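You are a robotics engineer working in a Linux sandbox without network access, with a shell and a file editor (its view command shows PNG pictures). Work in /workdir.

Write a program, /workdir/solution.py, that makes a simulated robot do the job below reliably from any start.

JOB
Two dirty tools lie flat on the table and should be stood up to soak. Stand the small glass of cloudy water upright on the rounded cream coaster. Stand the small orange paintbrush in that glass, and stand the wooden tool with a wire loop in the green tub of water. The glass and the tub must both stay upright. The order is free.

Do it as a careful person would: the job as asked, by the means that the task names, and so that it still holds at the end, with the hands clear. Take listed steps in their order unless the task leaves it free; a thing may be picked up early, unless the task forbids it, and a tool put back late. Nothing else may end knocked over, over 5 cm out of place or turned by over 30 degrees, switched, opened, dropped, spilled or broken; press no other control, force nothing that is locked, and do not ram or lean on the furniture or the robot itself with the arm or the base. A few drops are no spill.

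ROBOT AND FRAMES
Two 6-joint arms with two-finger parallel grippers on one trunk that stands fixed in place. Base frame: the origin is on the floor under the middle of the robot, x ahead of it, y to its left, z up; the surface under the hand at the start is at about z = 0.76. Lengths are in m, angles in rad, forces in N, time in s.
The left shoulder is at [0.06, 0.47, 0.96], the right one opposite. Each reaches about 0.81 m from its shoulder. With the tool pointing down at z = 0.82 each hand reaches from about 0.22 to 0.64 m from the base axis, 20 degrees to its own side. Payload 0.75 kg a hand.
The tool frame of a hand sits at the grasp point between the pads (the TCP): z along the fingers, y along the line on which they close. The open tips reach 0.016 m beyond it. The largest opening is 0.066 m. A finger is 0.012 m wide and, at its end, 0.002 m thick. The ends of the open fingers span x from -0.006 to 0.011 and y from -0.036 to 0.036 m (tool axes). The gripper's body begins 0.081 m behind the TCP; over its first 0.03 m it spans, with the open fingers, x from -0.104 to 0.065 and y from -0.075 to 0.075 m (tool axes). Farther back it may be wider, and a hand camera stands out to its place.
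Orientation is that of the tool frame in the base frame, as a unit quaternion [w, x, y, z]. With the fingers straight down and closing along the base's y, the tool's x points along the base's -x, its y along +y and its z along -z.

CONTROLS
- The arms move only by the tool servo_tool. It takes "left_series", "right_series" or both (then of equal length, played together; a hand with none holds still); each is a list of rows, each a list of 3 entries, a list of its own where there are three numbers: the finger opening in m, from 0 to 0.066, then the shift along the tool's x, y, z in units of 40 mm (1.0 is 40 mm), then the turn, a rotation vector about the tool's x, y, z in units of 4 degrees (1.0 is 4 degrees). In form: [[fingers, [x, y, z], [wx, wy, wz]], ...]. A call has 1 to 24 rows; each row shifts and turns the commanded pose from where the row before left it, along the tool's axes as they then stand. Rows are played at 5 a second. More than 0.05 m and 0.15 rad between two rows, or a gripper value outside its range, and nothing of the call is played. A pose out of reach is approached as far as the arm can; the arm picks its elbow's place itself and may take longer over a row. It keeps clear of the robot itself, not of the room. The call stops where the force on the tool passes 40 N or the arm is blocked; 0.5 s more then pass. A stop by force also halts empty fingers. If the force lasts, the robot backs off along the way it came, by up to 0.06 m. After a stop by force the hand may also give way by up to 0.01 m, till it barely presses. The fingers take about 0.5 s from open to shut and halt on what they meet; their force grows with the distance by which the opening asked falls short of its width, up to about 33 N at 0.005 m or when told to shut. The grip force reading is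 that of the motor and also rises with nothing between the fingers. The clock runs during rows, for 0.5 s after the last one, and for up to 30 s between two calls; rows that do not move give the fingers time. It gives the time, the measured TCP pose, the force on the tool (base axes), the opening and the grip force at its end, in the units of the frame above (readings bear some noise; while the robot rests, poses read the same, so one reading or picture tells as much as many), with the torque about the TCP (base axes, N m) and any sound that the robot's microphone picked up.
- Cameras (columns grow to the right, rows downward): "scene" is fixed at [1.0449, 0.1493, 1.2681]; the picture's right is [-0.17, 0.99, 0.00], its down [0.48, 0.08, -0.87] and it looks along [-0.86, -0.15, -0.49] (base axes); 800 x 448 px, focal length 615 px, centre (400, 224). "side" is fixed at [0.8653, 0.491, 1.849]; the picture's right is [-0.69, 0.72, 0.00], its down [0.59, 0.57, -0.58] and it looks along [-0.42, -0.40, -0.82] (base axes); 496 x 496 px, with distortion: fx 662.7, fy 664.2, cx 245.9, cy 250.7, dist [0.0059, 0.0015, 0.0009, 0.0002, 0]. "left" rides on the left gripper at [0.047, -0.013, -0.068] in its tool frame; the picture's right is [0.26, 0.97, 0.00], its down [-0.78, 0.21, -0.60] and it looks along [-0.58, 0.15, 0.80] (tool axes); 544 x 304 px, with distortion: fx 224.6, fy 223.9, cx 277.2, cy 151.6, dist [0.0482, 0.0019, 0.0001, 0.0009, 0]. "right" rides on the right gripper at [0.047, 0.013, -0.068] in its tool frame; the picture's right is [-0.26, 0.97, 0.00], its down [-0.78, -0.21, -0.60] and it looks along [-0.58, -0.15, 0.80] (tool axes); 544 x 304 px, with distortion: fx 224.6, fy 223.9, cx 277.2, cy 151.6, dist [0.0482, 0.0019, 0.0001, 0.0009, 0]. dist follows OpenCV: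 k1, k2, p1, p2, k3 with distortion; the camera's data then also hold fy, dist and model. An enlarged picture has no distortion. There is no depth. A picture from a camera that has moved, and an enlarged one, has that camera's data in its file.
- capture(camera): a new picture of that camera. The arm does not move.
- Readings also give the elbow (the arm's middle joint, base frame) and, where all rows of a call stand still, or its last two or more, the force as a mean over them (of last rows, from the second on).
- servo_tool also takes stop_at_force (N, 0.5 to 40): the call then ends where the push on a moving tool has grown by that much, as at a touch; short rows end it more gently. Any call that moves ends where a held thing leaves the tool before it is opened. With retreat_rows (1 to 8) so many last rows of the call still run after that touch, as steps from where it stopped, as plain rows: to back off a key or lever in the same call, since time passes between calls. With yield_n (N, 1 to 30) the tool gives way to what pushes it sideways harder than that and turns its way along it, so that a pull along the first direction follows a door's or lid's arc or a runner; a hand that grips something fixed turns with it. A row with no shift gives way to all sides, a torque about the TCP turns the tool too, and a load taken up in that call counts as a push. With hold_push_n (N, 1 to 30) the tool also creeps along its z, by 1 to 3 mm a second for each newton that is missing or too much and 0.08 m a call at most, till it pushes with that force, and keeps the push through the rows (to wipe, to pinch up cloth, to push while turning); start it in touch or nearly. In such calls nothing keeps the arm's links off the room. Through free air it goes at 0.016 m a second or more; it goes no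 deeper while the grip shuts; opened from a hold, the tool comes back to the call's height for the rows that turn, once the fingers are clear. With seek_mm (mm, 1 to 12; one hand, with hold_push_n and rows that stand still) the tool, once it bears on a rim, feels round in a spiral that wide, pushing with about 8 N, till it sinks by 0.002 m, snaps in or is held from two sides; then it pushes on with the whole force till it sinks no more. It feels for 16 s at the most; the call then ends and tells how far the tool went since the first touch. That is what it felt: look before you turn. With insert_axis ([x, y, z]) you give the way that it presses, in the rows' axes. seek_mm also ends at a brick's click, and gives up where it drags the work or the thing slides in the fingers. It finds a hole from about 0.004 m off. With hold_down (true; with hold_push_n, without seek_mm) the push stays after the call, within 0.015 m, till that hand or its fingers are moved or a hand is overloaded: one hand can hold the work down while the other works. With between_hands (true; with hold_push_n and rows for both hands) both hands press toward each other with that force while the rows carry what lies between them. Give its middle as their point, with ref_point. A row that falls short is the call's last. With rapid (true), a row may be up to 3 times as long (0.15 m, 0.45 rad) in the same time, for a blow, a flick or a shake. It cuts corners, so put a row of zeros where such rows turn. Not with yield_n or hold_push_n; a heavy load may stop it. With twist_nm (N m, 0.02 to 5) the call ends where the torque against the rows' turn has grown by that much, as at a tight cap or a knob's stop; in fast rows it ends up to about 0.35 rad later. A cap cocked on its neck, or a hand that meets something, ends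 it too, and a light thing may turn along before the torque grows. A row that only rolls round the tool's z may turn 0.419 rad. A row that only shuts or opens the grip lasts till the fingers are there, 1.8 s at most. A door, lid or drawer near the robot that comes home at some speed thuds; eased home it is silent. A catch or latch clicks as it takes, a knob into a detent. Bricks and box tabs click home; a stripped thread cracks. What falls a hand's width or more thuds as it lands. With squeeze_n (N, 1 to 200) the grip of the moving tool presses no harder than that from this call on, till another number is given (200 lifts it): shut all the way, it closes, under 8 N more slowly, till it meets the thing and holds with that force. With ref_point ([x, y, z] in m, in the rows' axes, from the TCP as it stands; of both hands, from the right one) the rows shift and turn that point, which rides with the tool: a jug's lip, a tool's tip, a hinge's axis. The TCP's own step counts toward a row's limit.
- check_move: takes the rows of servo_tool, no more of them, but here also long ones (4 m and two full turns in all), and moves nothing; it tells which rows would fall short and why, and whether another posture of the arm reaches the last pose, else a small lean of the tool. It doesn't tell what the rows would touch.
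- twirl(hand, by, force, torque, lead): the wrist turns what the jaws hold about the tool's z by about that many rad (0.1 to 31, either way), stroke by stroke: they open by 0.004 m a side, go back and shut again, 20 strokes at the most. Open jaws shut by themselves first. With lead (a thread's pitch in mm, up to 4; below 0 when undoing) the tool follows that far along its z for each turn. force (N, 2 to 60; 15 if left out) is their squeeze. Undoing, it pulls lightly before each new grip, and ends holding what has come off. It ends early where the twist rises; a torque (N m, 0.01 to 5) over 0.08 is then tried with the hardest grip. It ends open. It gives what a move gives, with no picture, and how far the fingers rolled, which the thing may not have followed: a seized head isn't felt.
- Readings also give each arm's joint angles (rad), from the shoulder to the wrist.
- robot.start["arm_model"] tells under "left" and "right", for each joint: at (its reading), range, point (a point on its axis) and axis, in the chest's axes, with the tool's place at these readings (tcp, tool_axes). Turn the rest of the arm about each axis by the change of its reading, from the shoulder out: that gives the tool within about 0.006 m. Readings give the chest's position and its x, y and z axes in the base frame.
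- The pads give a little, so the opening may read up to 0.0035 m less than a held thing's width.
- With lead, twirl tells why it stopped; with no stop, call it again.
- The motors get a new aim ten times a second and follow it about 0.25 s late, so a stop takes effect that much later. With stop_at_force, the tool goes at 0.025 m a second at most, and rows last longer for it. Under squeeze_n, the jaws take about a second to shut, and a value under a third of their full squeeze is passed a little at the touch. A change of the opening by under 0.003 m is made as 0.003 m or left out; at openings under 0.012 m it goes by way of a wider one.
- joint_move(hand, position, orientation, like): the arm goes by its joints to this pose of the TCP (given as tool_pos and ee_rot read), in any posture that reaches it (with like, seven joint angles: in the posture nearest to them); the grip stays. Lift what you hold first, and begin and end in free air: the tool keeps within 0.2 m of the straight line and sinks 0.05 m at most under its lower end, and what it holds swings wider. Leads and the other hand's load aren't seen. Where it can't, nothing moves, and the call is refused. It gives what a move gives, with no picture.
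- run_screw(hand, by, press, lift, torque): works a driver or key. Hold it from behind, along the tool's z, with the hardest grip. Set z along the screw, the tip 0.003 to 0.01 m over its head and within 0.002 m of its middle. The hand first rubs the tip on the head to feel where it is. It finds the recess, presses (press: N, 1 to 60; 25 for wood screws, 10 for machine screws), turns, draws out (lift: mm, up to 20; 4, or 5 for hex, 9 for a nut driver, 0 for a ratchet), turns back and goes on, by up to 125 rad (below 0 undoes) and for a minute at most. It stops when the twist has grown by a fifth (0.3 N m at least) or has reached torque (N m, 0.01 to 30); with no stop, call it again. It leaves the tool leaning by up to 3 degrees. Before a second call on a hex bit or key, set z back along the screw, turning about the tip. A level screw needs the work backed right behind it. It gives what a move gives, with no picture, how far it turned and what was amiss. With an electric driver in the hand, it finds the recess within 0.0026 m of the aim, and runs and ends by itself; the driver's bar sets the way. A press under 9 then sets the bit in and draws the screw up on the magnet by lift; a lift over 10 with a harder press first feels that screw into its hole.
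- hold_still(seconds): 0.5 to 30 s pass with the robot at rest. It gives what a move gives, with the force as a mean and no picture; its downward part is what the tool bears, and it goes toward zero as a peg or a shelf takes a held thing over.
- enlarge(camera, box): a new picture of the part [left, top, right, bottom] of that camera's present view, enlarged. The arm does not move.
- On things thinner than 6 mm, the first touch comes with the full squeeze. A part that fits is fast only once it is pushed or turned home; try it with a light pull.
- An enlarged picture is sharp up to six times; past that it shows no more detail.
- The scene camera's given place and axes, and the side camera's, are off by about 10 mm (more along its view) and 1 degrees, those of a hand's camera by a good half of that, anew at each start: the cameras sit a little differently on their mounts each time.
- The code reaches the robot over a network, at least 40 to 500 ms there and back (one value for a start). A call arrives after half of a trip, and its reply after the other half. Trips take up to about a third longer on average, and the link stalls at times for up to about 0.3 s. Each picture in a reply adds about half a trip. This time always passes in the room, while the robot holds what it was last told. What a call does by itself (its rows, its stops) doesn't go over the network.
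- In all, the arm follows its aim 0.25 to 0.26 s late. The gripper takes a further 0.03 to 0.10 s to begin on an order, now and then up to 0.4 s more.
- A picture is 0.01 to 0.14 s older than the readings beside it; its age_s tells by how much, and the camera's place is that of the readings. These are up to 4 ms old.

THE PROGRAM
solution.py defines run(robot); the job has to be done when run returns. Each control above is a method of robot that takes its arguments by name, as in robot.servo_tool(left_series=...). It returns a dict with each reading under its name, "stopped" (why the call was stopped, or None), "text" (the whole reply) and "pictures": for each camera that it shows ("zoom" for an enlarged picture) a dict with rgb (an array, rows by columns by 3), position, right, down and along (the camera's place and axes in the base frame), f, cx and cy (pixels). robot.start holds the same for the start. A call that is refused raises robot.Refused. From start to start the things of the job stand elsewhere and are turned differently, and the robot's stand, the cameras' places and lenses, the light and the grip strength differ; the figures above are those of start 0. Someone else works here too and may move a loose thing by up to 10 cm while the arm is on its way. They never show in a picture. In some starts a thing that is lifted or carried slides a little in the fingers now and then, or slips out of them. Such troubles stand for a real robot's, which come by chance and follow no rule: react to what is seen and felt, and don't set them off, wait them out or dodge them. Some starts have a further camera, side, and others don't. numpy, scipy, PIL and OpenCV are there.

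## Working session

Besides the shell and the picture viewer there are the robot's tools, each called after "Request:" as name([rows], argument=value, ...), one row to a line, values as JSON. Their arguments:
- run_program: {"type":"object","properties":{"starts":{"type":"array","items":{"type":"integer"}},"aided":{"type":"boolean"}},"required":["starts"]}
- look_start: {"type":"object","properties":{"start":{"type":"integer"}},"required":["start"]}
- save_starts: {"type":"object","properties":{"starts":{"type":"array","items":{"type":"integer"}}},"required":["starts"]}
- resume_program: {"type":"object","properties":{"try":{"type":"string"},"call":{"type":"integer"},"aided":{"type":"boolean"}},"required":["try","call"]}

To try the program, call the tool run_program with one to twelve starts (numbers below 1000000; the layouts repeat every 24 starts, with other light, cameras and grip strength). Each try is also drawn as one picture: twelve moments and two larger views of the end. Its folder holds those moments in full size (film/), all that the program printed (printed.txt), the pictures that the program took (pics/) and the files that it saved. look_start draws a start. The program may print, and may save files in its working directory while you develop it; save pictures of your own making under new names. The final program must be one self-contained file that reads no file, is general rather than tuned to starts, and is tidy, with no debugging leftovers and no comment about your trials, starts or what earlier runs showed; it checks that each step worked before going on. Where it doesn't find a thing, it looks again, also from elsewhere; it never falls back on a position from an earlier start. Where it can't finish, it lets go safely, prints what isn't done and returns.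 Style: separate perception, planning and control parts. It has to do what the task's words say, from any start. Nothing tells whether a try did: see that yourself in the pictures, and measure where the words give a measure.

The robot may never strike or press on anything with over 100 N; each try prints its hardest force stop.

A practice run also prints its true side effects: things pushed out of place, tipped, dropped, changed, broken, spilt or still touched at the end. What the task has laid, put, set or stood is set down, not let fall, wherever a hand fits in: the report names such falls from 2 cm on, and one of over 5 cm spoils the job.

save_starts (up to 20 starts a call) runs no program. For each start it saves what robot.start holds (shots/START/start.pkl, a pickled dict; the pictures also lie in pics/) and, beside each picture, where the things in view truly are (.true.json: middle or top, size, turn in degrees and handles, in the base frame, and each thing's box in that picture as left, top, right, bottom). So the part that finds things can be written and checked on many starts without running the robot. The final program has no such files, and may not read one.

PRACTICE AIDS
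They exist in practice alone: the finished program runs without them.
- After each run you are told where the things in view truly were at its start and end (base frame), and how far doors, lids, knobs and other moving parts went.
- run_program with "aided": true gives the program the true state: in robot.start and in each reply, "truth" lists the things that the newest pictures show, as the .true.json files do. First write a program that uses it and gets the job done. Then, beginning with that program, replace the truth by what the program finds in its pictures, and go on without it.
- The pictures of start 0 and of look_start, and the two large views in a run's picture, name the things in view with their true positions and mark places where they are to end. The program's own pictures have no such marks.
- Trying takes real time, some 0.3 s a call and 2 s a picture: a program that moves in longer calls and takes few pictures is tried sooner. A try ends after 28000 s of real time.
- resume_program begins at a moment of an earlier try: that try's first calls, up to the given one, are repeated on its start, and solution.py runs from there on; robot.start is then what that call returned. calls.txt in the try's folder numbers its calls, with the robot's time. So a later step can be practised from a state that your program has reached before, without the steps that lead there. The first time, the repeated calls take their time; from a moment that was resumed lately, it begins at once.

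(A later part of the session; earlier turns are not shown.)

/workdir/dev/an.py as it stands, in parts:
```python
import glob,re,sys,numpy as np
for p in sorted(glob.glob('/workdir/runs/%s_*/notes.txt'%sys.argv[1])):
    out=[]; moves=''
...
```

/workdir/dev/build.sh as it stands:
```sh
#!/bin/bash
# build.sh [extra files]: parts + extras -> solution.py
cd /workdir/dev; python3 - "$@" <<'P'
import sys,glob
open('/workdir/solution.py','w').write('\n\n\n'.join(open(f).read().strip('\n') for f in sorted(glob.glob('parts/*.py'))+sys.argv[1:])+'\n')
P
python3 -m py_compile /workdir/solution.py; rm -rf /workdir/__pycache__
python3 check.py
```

Request:
run_program(starts=[241,245,246,167,168,169,170,171], aided=true)

```text
start 241: the program ran to its end; ended at 317 s after 313 calls; force stops 0; side effects: none; picture: runs/028_start241/film.png
truly, at the start (base frame, m): small glass middle [0.444, -0.017, 0.785], turned -85.0 degrees; round clay coaster middle [0.293, 0.039, 0.764], turned -94.0 degrees; small paintbrush middle [0.446, -0.124, 0.762], turned 72.0 degrees; wire loop tool middle [0.306, -0.051, 0.766], turned -179.0 degrees; clay reclaim tub middle [0.544, 0.066, 0.793], turned 164.0 degrees; clear plastic film middle [0.388, 0.201, 0.773], its own corners [[0.304, 0.271, 0.76], [0.291, 0.151, 0.76], [0.472, 0.131, 0.76], [0.486, 0.248, 0.76]], 99% lying open; clear parts tray middle [0.386, 0.195, 0.769], turned -90.0 degrees; instruction leaflet middle [0.377, 0.189, 0.76], its own corners [[0.288, 0.247, 0.76], [0.308, 0.109, 0.76], [0.466, 0.132, 0.76], [0.446, 0.27, 0.76]], 100% lying open; used paper towel middle [0.344, 0.397, 0.765], its own corners [[0.296, 0.427, 0.763], [0.342, 0.34, 0.765], [0.392, 0.366, 0.763], [0.347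, 0.454, 0.764]], 100% lying open; used paper towel middle [0.335, 0.421, 0.77], its own corners [[0.29, 0.483, 0.769], [0.352, 0.345, 0.768], [0.379, 0.359, 0.771], [0.317, 0.497, 0.771]], 90% lying open; lid middle [0.672, 0.209, 0.88], turned -96.0 degrees; vitamin bottle middle [0.672, 0.209, 0.823], turned -96.0 degrees; vase shaping guide middle [0.366, 0.467, 0.767], turned -90.0 degrees; wheel speed dial middle [0.412, 0.481, 0.799], turned to 0.0 degrees (shut 0.0, open 180.0); cardboard box middle [0.426, 0.486, 0.801], turned -71.0 degrees; bowl shaping guide middle [0.381, 0.481, 0.767], turned -90.0 degrees
truly, at the end (base frame, m): small glass middle [0.292, 0.042, 0.793], turned -90.0 degrees; round clay coaster middle [0.293, 0.039, 0.764], turned -94.0 degrees; small paintbrush middle [0.284, 0.049, 0.81], turned -49.0 degrees; wire loop tool middle [0.563, 0.066, 0.813], turned 178.0 degrees; clay reclaim tub middle [0.544, 0.066, 0.793], turned 164.0 degrees; wheel head middle [0.408, 0.546, 0.841], turned -90.0 degrees; wheel spindle middle [0.408, 0.546, 0.832], turned to -0.0 degrees (shut 0.0, open 360.0); wheel speed dial middle [0.412, 0.481, 0.799], turned to 0.0 degrees (shut 0.0, open 180.0); used paper towel middle [0.335, 0.421, 0.77], its own corners [[0.29, 0.483, 0.769], [0.352, 0.345, 0.768], [0.379, 0.359, 0.771], [0.317, 0.497, 0.771]], 90% lying open; splash pan middle [0.408, 0.546, 0.827], turned -79.0 degrees; used paper towel middle [0.344, 0.397, 0.765], its own corners [[0.296, 0.427, 0.763], [0.342, 0.34, 0.765], [0.392, 0.366, 0.763], [0.347, 0.454, 0.764]], 100% lying open; cardboard box middle [0.426, 0.486, 0.801], turned -71.0 degrees; vase shaping guide middle [0.366, 0.467, 0.767], turned -90.0 degrees; bowl shaping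 guide middle [0.381, 0.481, 0.767], turned -90.0 degrees; mini pottery wheel middle [0.408, 0.546, 0.796], turned -79.0 degrees; smeared foil scrap middle [0.291, 0.529, 0.764], its own corners [[0.269, 0.557, 0.763], [0.275, 0.497, 0.763], [0.313, 0.501, 0.763], [0.307, 0.561, 0.763]], 100% lying open
truly, parts that move: wheel speed dial turns from 0 (shut) to 180 (open) degrees: 0 at the start, 0 to 0 on the way, 0 at the end; wheel spindle turns from 0 (shut) to 360 (open) degrees: -0 at the start, -0 to -0 on the way, -0 at the end

start 245: the program ran to its end; ended at 501 s after 430 calls; force stops 0; side effects: none; picture: runs/028_start245/film.png
truly, at the start (base frame, m): small glass middle [0.387, -0.063, 0.785], turned -17.0 degrees; round clay coaster middle [0.292, 0.111, 0.764], turned 13.0 degrees; small paintbrush middle [0.488, -0.05, 0.762], turned -151.0 degrees; wire loop tool middle [0.25, -0.137, 0.766], turned 96.0 degrees; clay reclaim tub middle [0.42, 0.097, 0.793], turned 113.0 degrees; clear plastic film middle [0.338, 0.251, 0.773], its own corners [[0.254, 0.321, 0.76], [0.241, 0.201, 0.76], [0.422, 0.181, 0.76], [0.436, 0.298, 0.76]], 99% lying open; clear parts tray middle [0.336, 0.245, 0.769], turned -90.0 degrees; instruction leaflet middle [0.327, 0.239, 0.76], its own corners [[0.238, 0.297, 0.76], [0.258, 0.159, 0.76], [0.416, 0.182, 0.76], [0.396, 0.32, 0.76]], 100% lying open; lid middle [0.622, 0.259, 0.88], turned -96.0 degrees; vitamin bottle middle [0.622, 0.259, 0.823], turned -96.0 degrees; used paper towel middle [0.294, 0.447, 0.765], its own corners [[0.246, 0.477, 0.763], [0.292, 0.39, 0.765], [0.342, 0.416, 0.763], [0.297, 0.504, 0.764]], 100% lying open
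truly, at the end (base frame, m): small glass middle [0.294, 0.111, 0.793], turned -18.0 degrees; round clay coaster middle [0.292, 0.111, 0.764], turned 13.0 degrees; small paintbrush middle [0.303, 0.116, 0.81], turned -149.0 degrees; wire loop tool middle [0.436, 0.108, 0.813], turned -146.0 degrees; clay reclaim tub middle [0.42, 0.097, 0.793], turned 113.0 degrees; wheel speed dial middle [0.362, 0.531, 0.799], turned to 0.0 degrees (shut 0.0, open 180.0); used paper towel middle [0.294, 0.447, 0.765], its own corners [[0.246, 0.477, 0.763], [0.292, 0.39, 0.765], [0.342, 0.416, 0.763], [0.297, 0.504, 0.764]], 100% lying open; used paper towel middle [0.285, 0.471, 0.77], its own corners [[0.24, 0.533, 0.769], [0.302, 0.395, 0.768], [0.329, 0.409, 0.771], [0.267, 0.547, 0.771]], 90% lying open; cardboard box middle [0.376, 0.536, 0.801], turned -71.0 degrees; splash pan middle [0.358, 0.596, 0.827], turned -79.0 degrees; clear plastic film middle [0.338, 0.251, 0.773], its own corners [[0.254, 0.321, 0.76], [0.241, 0.201, 0.76], [0.422, 0.181, 0.76], [0.436, 0.298, 0.76]], 99% lying open; clay mould tube middle [0.471, 0.445, 0.784], turned -90.0 degrees; vase shaping guide middle [0.316, 0.517, 0.767], turned -90.0 degrees; clear parts tray middle [0.336, 0.245, 0.769], turned -90.0 degrees; bowl shaping guide middle [0.331, 0.531, 0.767], turned -90.0 degrees; instruction leaflet middle [0.327, 0.239, 0.76], its own corners [[0.238, 0.297, 0.76], [0.258, 0.159, 0.76], [0.416, 0.182, 0.76], [0.396, 0.32, 0.76]], 100% lying open
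truly, parts that move: wheel speed dial turns from 0 (shut) to 180 (open) degrees: 0 at the start, 0 to 0 on the way, 0 at the end
Trying again: the paintbrush is not where it was.

start 246: the program ran to its end; ended at 338 s after 318 calls; force stops 0; side effects: none; picture: runs/028_start246/film.png
truly, at the start (base frame, m): small glass middle [0.452, -0.099, 0.785], turned -57.0 degrees; round clay coaster middle [0.386, 0.111, 0.764], turned -177.0 degrees; small paintbrush middle [0.423, -0.17, 0.762], turned -10.0 degrees; wire loop tool middle [0.303, -0.01, 0.766], turned 90.0 degrees; clay reclaim tub middle [0.518, 0.137, 0.793], turned -39.0 degrees; clear plastic film middle [0.338, 0.251, 0.773], its own corners [[0.254, 0.321, 0.76], [0.241, 0.201, 0.76], [0.422, 0.181, 0.76], [0.436, 0.298, 0.76]], 99% lying open; clear parts tray middle [0.336, 0.245, 0.769], turned -90.0 degrees; instruction leaflet middle [0.327, 0.239, 0.76], its own corners [[0.238, 0.297, 0.76], [0.258, 0.159, 0.76], [0.416, 0.182, 0.76], [0.396, 0.32, 0.76]], 100% lying open; lid middle [0.622, 0.259, 0.88], turned -96.0 degrees
truly, at the end (base frame, m): small glass middle [0.39, 0.112, 0.793], turned -89.0 degrees; round clay coaster middle [0.386, 0.111, 0.764], turned -177.0 degrees; small paintbrush middle [0.39, 0.123, 0.81], turned -87.0 degrees; wire loop tool middle [0.524, 0.117, 0.815], turned 105.0 degrees; clay reclaim tub middle [0.518, 0.137, 0.793], turned -39.0 degrees; wheel speed dial middle [0.362, 0.531, 0.799], turned to 0.0 degrees (shut 0.0, open 180.0); wheel head middle [0.358, 0.596, 0.841], turned -90.0 degrees; used paper towel middle [0.294, 0.447, 0.765], its own corners [[0.246, 0.478, 0.763], [0.291, 0.39, 0.765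], [0.342, 0.416, 0.763], [0.297, 0.504, 0.764]], 100% lying open; used paper towel middle [0.284, 0.471, 0.77], its own corners [[0.239, 0.533, 0.769], [0.302, 0.395, 0.768], [0.329, 0.409, 0.771], [0.266, 0.547, 0.771]], 90% lying open; cardboard box middle [0.376, 0.536, 0.801], turned -71.0 degrees; splash pan middle [0.358, 0.596, 0.827], turned -79.0 degrees; clear plastic film middle [0.338, 0.251, 0.773], its own corners [[0.254, 0.321, 0.76], [0.241, 0.201, 0.76], [0.422, 0.181, 0.76], [0.436, 0.298, 0.76]], 99% lying open; vase shaping guide middle [0.316, 0.517, 0.767], turned -90.0 degrees; clear parts tray middle [0.336, 0.245, 0.769], turned -90.0 degrees; bowl shaping guide middle [0.331, 0.532, 0.767], turned -90.0 degrees; instruction leaflet middle [0.327, 0.239, 0.76], its own corners [[0.238, 0.297, 0.76], [0.258, 0.159, 0.76], [0.416, 0.182, 0.76], [0.396, 0.32, 0.76]], 100% lying open
truly, parts that move: wheel speed dial turns from 0 (shut) to 180 (open) degrees: 0 at the start, 0 to 0 on the way, 0 at the end; wheel spindle turns from 0 (shut) to 360 (open) degrees: -0 at the start, -0 to -0 on the way, -0 at the end

start 167: the program ran to its end; ended at 466 s after 396 calls; force stops 0; side effects: none; picture: runs/028_start167/film.png
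truly, at the start (base frame, m): small glass middle [0.544, 0.0, 0.785], turned -138.0 degrees; round clay coaster middle [0.31, 0.074, 0.764], turned 47.0 degrees; small paintbrush middle [0.586, -0.164, 0.762], turned 99.0 degrees; wire loop tool middle [0.326, -0.159, 0.766], turned -174.0 degrees; clay reclaim tub middle [0.586, 0.095, 0.793], turned 8.0 degrees; clear plastic film middle [0.388, 0.201, 0.773], its own corners [[0.304, 0.271, 0.76], [0.291, 0.151, 0.76], [0.472, 0.131, 0.76], [0.486, 0.248, 0.76]], 99% lying open; clear parts tray middle [0.386, 0.195, 0.769], turned -90.0 degrees; instruction leaflet middle [0.377, 0.189, 0.76], its own corners [[0.288, 0.247, 0.76], [0.308, 0.109, 0.76], [0.466, 0.132, 0.76], [0.446, 0.27, 0.76]], 100% lying open; used paper towel middle [0.344, 0.397, 0.765], its own corners [[0.296, 0.427, 0.763], [0.342, 0.34, 0.765], [0.392, 0.366, 0.763], [0.347, 0.454, 0.764]], 100% lying open; lid middle [0.672, 0.209, 0.88], turned -96.0 degrees; used paper towel middle [0.335, 0.421, 0.77], its own corners [[0.29, 0.483, 0.769], [0.352, 0.345, 0.768], [0.379, 0.359, 0.771], [0.317, 0.497, 0.771]], 90% lying open; vitamin bottle middle [0.672, 0.209, 0.823], turned -96.0 degrees; vase shaping guide middle [0.366, 0.467, 0.767], turned -90.0 degrees; wheel speed dial middle [0.412, 0.481, 0.799], turned to 0.0 degrees (shut 0.0, open 180.0); cardboard box middle [0.426, 0.486, 0.801], turned -71.0 degrees; bowl shaping guide middle [0.381, 0.481, 0.767], turned -90.0 degrees
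truly, at the end (base frame, m): small glass middle [0.31, 0.072, 0.793], turned -152.0 degrees; round clay coaster middle [0.31, 0.074, 0.764], turned 47.0 degrees; small paintbrush middle [0.307, 0.082, 0.81], turned -61.0 degrees; wire loop tool middle [0.606, 0.089, 0.815], turned 168.0 degrees; clay reclaim tub middle [0.586, 0.095, 0.793], turned 8.0 degrees; wheel head middle [0.408, 0.546, 0.841], turned -90.0 degrees; wheel speed dial middle [0.412, 0.481, 0.799], turned to 0.0 degrees (shut 0.0, open 180.0); used paper towel middle [0.335, 0.421, 0.77], its own corners [[0.29, 0.483, 0.769], [0.352, 0.345, 0.768], [0.379, 0.359, 0.771], [0.317, 0.497, 0.771]], 90% lying open; wheel spindle middle [0.408, 0.546, 0.832], turned to -0.0 degrees (shut 0.0, open 360.0); used paper towel middle [0.344, 0.397, 0.765], its own corners [[0.296, 0.427, 0.763], [0.342, 0.34, 0.765], [0.392, 0.366, 0.763], [0.347, 0.454, 0.764]], 100% lying open; splash pan middle [0.408, 0.546, 0.827], turned -79.0 degrees; cardboard box middle [0.426, 0.486, 0.801], turned -71.0 degrees; vase shaping guide middle [0.366, 0.467, 0.767], turned -90.0 degrees; bowl shaping guide middle [0.381, 0.481, 0.767], turned -90.0 degrees; mini pottery wheel middle [0.408, 0.546, 0.796], turned -79.0 degrees; smeared foil scrap middle [0.291, 0.529, 0.764], its own corners [[0.269, 0.557, 0.763], [0.275, 0.497, 0.763], [0.313, 0.501, 0.763], [0.307, 0.561, 0.763]], 100% lying open
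truly, parts that move: wheel speed dial turns from 0 (shut) to 180 (open) degrees: 0 at the start, 0 to 0 on the way, 0 at the end; wheel spindle turns from 0 (shut) to 360 (open) degrees: -0 at the start, -0 to -0 on the way, -0 at the end

start 168: the program ran to its end; ended at 444 s after 420 calls; force stops 0; side effects: none; picture: runs/028_start168/film.png
truly, at the start (base frame, m): small glass middle [0.574, -0.072, 0.785], turned -102.0 degrees; round clay coaster middle [0.3, -0.037, 0.764], turned 163.0 degrees; small paintbrush middle [0.458, -0.107, 0.762], turned 39.0 degrees; wire loop tool middle [0.341, -0.2, 0.766], turned -19.0 degrees; clay reclaim tub middle [0.551, 0.215, 0.793], turned 170.0 degrees; clear plastic film middle [0.388, 0.201, 0.773], its own corners [[0.304, 0.271, 0.76], [0.291, 0.151, 0.76], [0.472, 0.131, 0.76], [0.486, 0.248, 0.76]], 99% lying open; clear parts tray middle [0.386, 0.195, 0.769], turned -90.0 degrees; instruction leaflet middle [0.377, 0.189, 0.76], its own corners [[0.288, 0.247, 0.76], [0.308, 0.109, 0.76], [0.466, 0.132, 0.76], [0.446, 0.27, 0.76]], 100% lying open; used paper towel middle [0.344, 0.397, 0.765], its own corners [[0.296, 0.428, 0.763], [0.341, 0.34, 0.765], [0.392, 0.366, 0.763], [0.347, 0.454, 0.764]], 100% lying open; used paper towel middle [0.334, 0.421, 0.77], its own corners [[0.289, 0.483, 0.769], [0.352, 0.345, 0.768], [0.379, 0.359, 0.771], [0.316, 0.497, 0.771]], 90% lying open; lid middle [0.672, 0.209, 0.88], turned -96.0 degrees; clay mould tube middle [0.521, 0.395, 0.784], turned -90.0 degrees; vitamin bottle middle [0.672, 0.209, 0.823], turned -96.0 degrees; vase shaping guide middle [0.366, 0.467, 0.767], turned -90.0 degrees; wheel speed dial middle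 [0.412, 0.481, 0.799], turned to 0.0 degrees (shut 0.0, open 180.0); cardboard box middle [0.426, 0.486, 0.801], turned -71.0 degrees
truly, at the end (base frame, m): small glass middle [0.302, -0.038, 0.793], turned -132.0 degrees; round clay coaster middle [0.3, -0.037, 0.764], turned 163.0 degrees; small paintbrush middle [0.294, -0.033, 0.81], turned -27.0 degrees; wire loop tool middle [0.56, 0.231, 0.813], turned -122.0 degrees; clay reclaim tub middle [0.551, 0.215, 0.793], turned 170.0 degrees; wheel head middle [0.408, 0.546, 0.841], turned -90.0 degrees; wheel speed dial middle [0.412, 0.481, 0.799], turned to 0.0 degrees (shut 0.0, open 180.0); wheel spindle middle [0.408, 0.546, 0.832], turned to -0.0 degrees (shut 0.0, open 360.0); used paper towel middle [0.334, 0.421, 0.77], its own corners [[0.289, 0.483, 0.769], [0.352, 0.345, 0.768], [0.379, 0.359, 0.771], [0.316, 0.497, 0.771]], 90% lying open; used paper towel middle [0.344, 0.397, 0.765], its own corners [[0.296, 0.428, 0.763], [0.341, 0.34, 0.765], [0.392, 0.366, 0.763], [0.347, 0.454, 0.764]], 100% lying open; splash pan middle [0.408, 0.546, 0.827], turned -79.0 degrees; cardboard box middle [0.426, 0.486, 0.801], turned -71.0 degrees; vase shaping guide middle [0.366, 0.467, 0.767], turned -90.0 degrees; bowl shaping guide middle [0.381, 0.482, 0.767], turned -90.0 degrees; mini pottery wheel middle [0.408, 0.546, 0.796], turned -79.0 degrees; smeared foil scrap middle [0.291, 0.529, 0.764], its own corners [[0.269, 0.557, 0.763], [0.275, 0.497, 0.763], [0.313, 0.501, 0.763], [0.307, 0.561, 0.763]], 100% lying open
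truly, parts that move: wheel speed dial turns from 0 (shut) to 180 (open) degrees: 0 at the start, 0 to 0 on the way, 0 at the end; wheel spindle turns from 0 (shut) to 360 (open) degrees: -0 at the start, -0 to -0 on the way, -0 at the end
Trying again: the paintbrush is not where it was.

start 169: the program ran to its end; ended at 345 s after 320 calls; force stops 0; side effects: none; picture: runs/028_start169/film.png
truly, at the start (base frame, m): small glass middle [0.444, -0.017, 0.785], turned -85.0 degrees; round clay coaster middle [0.293, 0.039, 0.764], turned -94.0 degrees; small paintbrush middle [0.446, -0.124, 0.762], turned 72.0 degrees; wire loop tool middle [0.306, -0.051, 0.766], turned -179.0 degrees; clay reclaim tub middle [0.544, 0.066, 0.793], turned 164.0 degrees; clear plastic film middle [0.388, 0.201, 0.773], its own corners [[0.304, 0.271, 0.76], [0.291, 0.151, 0.76], [0.472, 0.131, 0.76], [0.486, 0.248, 0.76]], 99% lying open; clear parts tray middle [0.386, 0.195, 0.769], turned -90.0 degrees; instruction leaflet middle [0.377, 0.189, 0.76], its own corners [[0.288, 0.247, 0.76], [0.308, 0.109, 0.76], [0.466, 0.132, 0.76], [0.446, 0.27, 0.76]], 100% lying open; used paper towel middle [0.344, 0.397, 0.765], its own corners [[0.296, 0.427, 0.763], [0.342, 0.34, 0.765], [0.392, 0.366, 0.763], [0.347, 0.454, 0.764]], 100% lying open; used paper towel middle [0.335, 0.421, 0.77], its own corners [[0.29, 0.483, 0.769], [0.352, 0.345, 0.768], [0.379, 0.359, 0.771], [0.317, 0.497, 0.771]], 90% lying open; lid middle [0.672, 0.209, 0.88], turned -96.0 degrees; vitamin bottle middle [0.672, 0.209, 0.823], turned -96.0 degrees; vase shaping guide middle [0.366, 0.467, 0.767], turned -90.0 degrees; wheel speed dial middle [0.412, 0.481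, 0.799], turned to 0.0 degrees (shut 0.0, open 180.0); cardboard box middle [0.426, 0.486, 0.801], turned -71.0 degrees; bowl shaping guide middle [0.381, 0.481, 0.767], turned -90.0 degrees
truly, at the end (base frame, m): small glass middle [0.292, 0.042, 0.793], turned -85.0 degrees; round clay coaster middle [0.293, 0.039, 0.764], turned -94.0 degrees; small paintbrush middle [0.285, 0.05, 0.81], turned -46.0 degrees; wire loop tool middle [0.563, 0.066, 0.813], turned 177.0 degrees; clay reclaim tub middle [0.544, 0.066, 0.793], turned 164.0 degrees; wheel head middle [0.408, 0.546, 0.841], turned -90.0 degrees; wheel speed dial middle [0.412, 0.481, 0.799], turned to 0.0 degrees (shut 0.0, open 180.0); wheel spindle middle [0.408, 0.546, 0.832], turned to -0.0 degrees (shut 0.0, open 360.0); used paper towel middle [0.335, 0.421, 0.77], its own corners [[0.29, 0.483, 0.769], [0.352, 0.345, 0.768], [0.379, 0.359, 0.771], [0.317, 0.497, 0.771]], 90% lying open; used paper towel middle [0.344, 0.397, 0.765], its own corners [[0.296, 0.427, 0.763], [0.342, 0.34, 0.765], [0.392, 0.366, 0.763], [0.347, 0.454, 0.764]], 100% lying open; splash pan middle [0.408, 0.546, 0.827], turned -79.0 degrees; cardboard box middle [0.426, 0.486, 0.801], turned -71.0 degrees; vase shaping guide middle [0.366, 0.467, 0.767], turned -90.0 degrees; bowl shaping guide middle [0.381, 0.481, 0.767], turned -90.0 degrees; mini pottery wheel middle [0.408, 0.546, 0.796], turned -79.0 degrees; smeared foil scrap middle [0.291, 0.529, 0.764], its own corners [[0.269, 0.557, 0.763], [0.275, 0.497, 0.763], [0.313, 0.501, 0.763], [0.307, 0.561, 0.763]], 100% lying open
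truly, parts that move: wheel speed dial turns from 0 (shut) to 180 (open) degrees: 0 at the start, 0 to 0 on the way, 0 at the end; wheel spindle turns from 0 (shut) to 360 (open) degrees: -0 at the start, -0 to -0 on the way, -0 at the end

start 170: the program ran to its end; ended at 541 s after 496 calls; force stops 0; side effects: none; picture: runs/028_start170/film.png
truly, at the start (base frame, m): small glass middle [0.353, -0.03, 0.785], turned -176.0 degrees; round clay coaster middle [0.384, 0.115, 0.764], turned 74.0 degrees; small paintbrush middle [0.47, -0.054, 0.762], turned -160.0 degrees; wire loop tool middle [0.321, -0.136, 0.766], turned 44.0 degrees; clay reclaim tub middle [0.565, 0.049, 0.793], turned -130.0 degrees; clear plastic film middle [0.338, 0.251, 0.773], its own corners [[0.254, 0.321, 0.76], [0.241, 0.201, 0.76], [0.422, 0.181, 0.76], [0.436, 0.298, 0.76]], 99% lying open; clear parts tray middle [0.336, 0.245, 0.769], turned -90.0 degrees; instruction leaflet middle [0.327, 0.239, 0.76], its own corners [[0.238, 0.297, 0.76], [0.258, 0.159, 0.76], [0.416, 0.182, 0.76], [0.396, 0.32, 0.76]], 100% lying open; lid middle [0.622, 0.259, 0.88], turned -96.0 degrees; vitamin bottle middle [0.622, 0.259, 0.823], turned -96.0 degrees; used paper towel middle [0.294, 0.447, 0.765], its own corners [[0.246, 0.477, 0.763], [0.292, 0.39, 0.765], [0.342, 0.416, 0.763], [0.297, 0.504, 0.764]], 100% lying open; used paper towel middle [0.285, 0.471, 0.77], its own corners [[0.24, 0.533, 0.769], [0.302, 0.395, 0.768], [0.329, 0.409, 0.771], [0.267, 0.547, 0.771]], 90% lying open
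truly, at the end (base frame, m): small glass middle [0.384, 0.112, 0.793], turned -176.0 degrees; round clay coaster middle [0.384, 0.115, 0.764], turned 74.0 degrees; small paintbrush middle [0.393, 0.117, 0.81], turned -153.0 degrees; wire loop tool middle [0.569, 0.029, 0.814], turned 107.0 degrees; clay reclaim tub middle [0.565, 0.049, 0.793], turned -130.0 degrees; wheel speed dial middle [0.362, 0.531, 0.799], turned to 0.0 degrees (shut 0.0, open 180.0); used paper towel middle [0.294, 0.447, 0.765], its own corners [[0.246, 0.477, 0.763], [0.292, 0.39, 0.765], [0.342, 0.416, 0.763], [0.297, 0.504, 0.764]], 100% lying open; wheel head middle [0.358, 0.596, 0.841], turned -90.0 degrees; used paper towel middle [0.285, 0.471, 0.77], its own corners [[0.24, 0.533, 0.769], [0.302, 0.395, 0.768], [0.329, 0.409, 0.771], [0.267, 0.547, 0.771]], 90% lying open; cardboard box middle [0.376, 0.536, 0.801], turned -71.0 degrees; clear plastic film middle [0.338, 0.251, 0.773], its own corners [[0.254, 0.321, 0.76], [0.241, 0.201, 0.76], [0.422, 0.181, 0.76], [0.436, 0.298, 0.76]], 99% lying open; splash pan middle [0.358, 0.596, 0.827], turned -79.0 degrees; vase shaping guide middle [0.316, 0.517, 0.767], turned -90.0 degrees; clear parts tray middle [0.336, 0.245, 0.769], turned -90.0 degrees; bowl shaping guide middle [0.331, 0.531, 0.767], turned -90.0 degrees; instruction leaflet middle [0.327, 0.239, 0.76], its own corners [[0.238, 0.297, 0.76], [0.258, 0.159, 0.76], [0.416, 0.182, 0.76], [0.396, 0.32, 0.76]], 100% lying open
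truly, parts that move: wheel speed dial turns from 0 (shut) to 180 (open) degrees: 0 at the start, 0 to 0 on the way, 0 at the end; tea light carton lid turns from 0 (shut) to 170 (open) degrees: -0 at the start, -0 to -0 on the way, -0 at the end
Trying again: the wire loop tool is not where it was.

start 171: the program ran to its end; ended at 490 s after 436 calls; force stops 0; side effects: none; picture: runs/028_start171/film.png
truly, at the start (base frame, m): small glass middle [0.482, -0.057, 0.785], turned -53.0 degrees; round clay coaster middle [0.34, 0.113, 0.764], turned 82.0 degrees; small paintbrush middle [0.389, 0.011, 0.762], turned 90.0 degrees; wire loop tool middle [0.303, -0.042, 0.766], turned 31.0 degrees; clay reclaim tub middle [0.565, 0.13, 0.793], turned 137.0 degrees; clear plastic film middle [0.338, 0.251, 0.773], its own corners [[0.254, 0.321, 0.76], [0.241, 0.201, 0.76], [0.422, 0.181, 0.76], [0.436, 0.298, 0.76]], 99% lying open; clear parts tray middle [0.336, 0.245, 0.769], turned -90.0 degrees; instruction leaflet middle [0.327, 0.239, 0.76], its own corners [[0.238, 0.297, 0.76], [0.258, 0.159, 0.76], [0.416, 0.182, 0.76], [0.396, 0.32, 0.76]], 100% lying open; lid middle [0.622, 0.259, 0.88], turned -96.0 degrees; vitamin bottle middle [0.622, 0.259, 0.823], turned -96.0 degrees; used paper towel middle [0.294, 0.447, 0.765], its own corners [[0.246, 0.478, 0.763], [0.291, 0.39, 0.765], [0.342, 0.416, 0.763], [0.297, 0.504, 0.764]], 100% lying open; used paper towel middle [0.284, 0.471, 0.77], its own corners [[0.239, 0.533, 0.769], [0.302, 0.395, 0.768], [0.329, 0.409, 0.771], [0.266, 0.547, 0.771]], 90% lying open
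truly, at the end (base frame, m): small glass middle [0.34, 0.11, 0.793], turned -69.0 degrees; round clay coaster middle [0.34, 0.113, 0.764], turned 82.0 degrees; small paintbrush middle [0.342, 0.12, 0.81], turned -96.0 degrees; wire loop tool middle [0.569, 0.11, 0.815], turned 102.0 degrees; clay reclaim tub middle [0.565, 0.13, 0.793], turned 137.0 degrees; wheel speed dial middle [0.362, 0.531, 0.799], turned to 0.0 degrees (shut 0.0, open 180.0); used paper towel middle [0.294, 0.447, 0.765], its own corners [[0.246, 0.478, 0.763], [0.291, 0.39, 0.765], [0.342, 0.416, 0.763], [0.297, 0.504, 0.764]], 100% lying open; used paper towel middle [0.284, 0.471, 0.77], its own corners [[0.239, 0.533, 0.769], [0.302, 0.395, 0.768], [0.329, 0.409, 0.771], [0.266, 0.547, 0.771]], 90% lying open; cardboard box middle [0.376, 0.536, 0.801], turned -71.0 degrees; clear plastic film middle [0.338, 0.251, 0.773], its own corners [[0.254, 0.321, 0.76], [0.241, 0.201, 0.76], [0.422, 0.181, 0.76], [0.436, 0.298, 0.76]], 99% lying open; splash pan middle [0.358, 0.596, 0.827], turned -79.0 degrees; vase shaping guide middle [0.316, 0.517, 0.767], turned -90.0 degrees; clear parts tray middle [0.336, 0.245, 0.769], turned -90.0 degrees; bowl shaping guide middle [0.331, 0.532, 0.767], turned -90.0 degrees; instruction leaflet middle [0.327, 0.239, 0.76], its own corners [[0.238, 0.297, 0.76], [0.258, 0.159, 0.76], [0.416, 0.182, 0.76], [0.396, 0.32, 0.76]], 100% lying open; mini pottery wheel middle [0.358, 0.596, 0.796], turned -79.0 degrees
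truly, parts that move: wheel speed dial turns from 0 (shut) to 180 (open) degrees: 0 at the start, 0 to 0 on the way, 0 at the end
Trying again: the left arm stopped: stopped in row 5 (left hand): the held thing left the tool; the commanded pose is now the measured one.
```

```bash
cd /workdir/dev; python3 an.py 028; grep -c handW ../runs/028_*/notes.txt; grep -H "NONE\|wide" ../runs/028_*/notes.txt | grep -v "L[0-4] " | sed 's#../runs/028_##; s#/notes.txt##' | cut -c1-140
```

```text
028_start167  gr pr wr~ wl
028_start168  gr pr pr wr~ wl
     176 paintbrush [53. 71. 0.]
     181 LET_GO the paintbrush is not where it was
028_start169  gr pr wl
     132 L10 hand glass nv 4 cert 1.21 NONE
028_start170  gl wr~ wl wl pr~ pl
     252 wire loop tool [-52. 55. 0.]
     257 LET_GO the wire loop tool is not where it was
028_start171  gr wl pr wr~ wl
     191 LET_GO the left arm stopped: stopped in row 5 (left hand): t
028_start241  gr pr wl
     132 L10 hand glass nv 4 cert 1.15 NONE
028_start245  gr wr pr~ pr~ pl
     252 paintbrush [85. -26. 0.]
     257 LET_GO the paintbrush is not where it was
028_start246  gr pr wl
../runs/028_start167/notes.txt:0
../runs/028_start168/notes.txt:0
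../runs/028_start169/notes.txt:2
../runs/028_start170/notes.txt:0
../runs/028_start171/notes.txt:0
../runs/028_start241/notes.txt:1
../runs/028_start245/notes.txt:0
../runs/028_start246/notes.txt:0
start169:[132 161s] L10 hand glass nv 4 cert 1.21 NONE
start241:[132 152s] L10 hand glass nv 4 cert 1.15 NONE
start245:[257 313s] L31 near paint nv 4 cert 0.00 NONE
```

```bash
cd /workdir/dev; grep -h "handW" ../runs/028_*/notes.txt | cut -c1-140; ./build.sh; md5sum ../solution.py; awk 'length>120' ../solution.py | wc -l; grep -c -i "truth\|pickle" ../solution.py
```

```text
[136 161s] L11 handW glass nv 4 cert 1.20 shift [-0.6 -0.8  0.2] 0.65 err [0.2 0.9 1. ] 2.51
[290 316s] L37 handW wire  nv 4 cert 3.36 shift [-4.7 -1.6 -0.9] 1.45 err [2.9 5.8 5.9] 1.46
[136 152s] L11 handW glass nv 4 cert 1.19 shift [-0.3 -1.6  0. ] 2.10 err [ 0.5  1.7 -0.3] 2.27
257f20eb5587a9ca3ad8a19d656cefd1  ../solution.py
0
0
```

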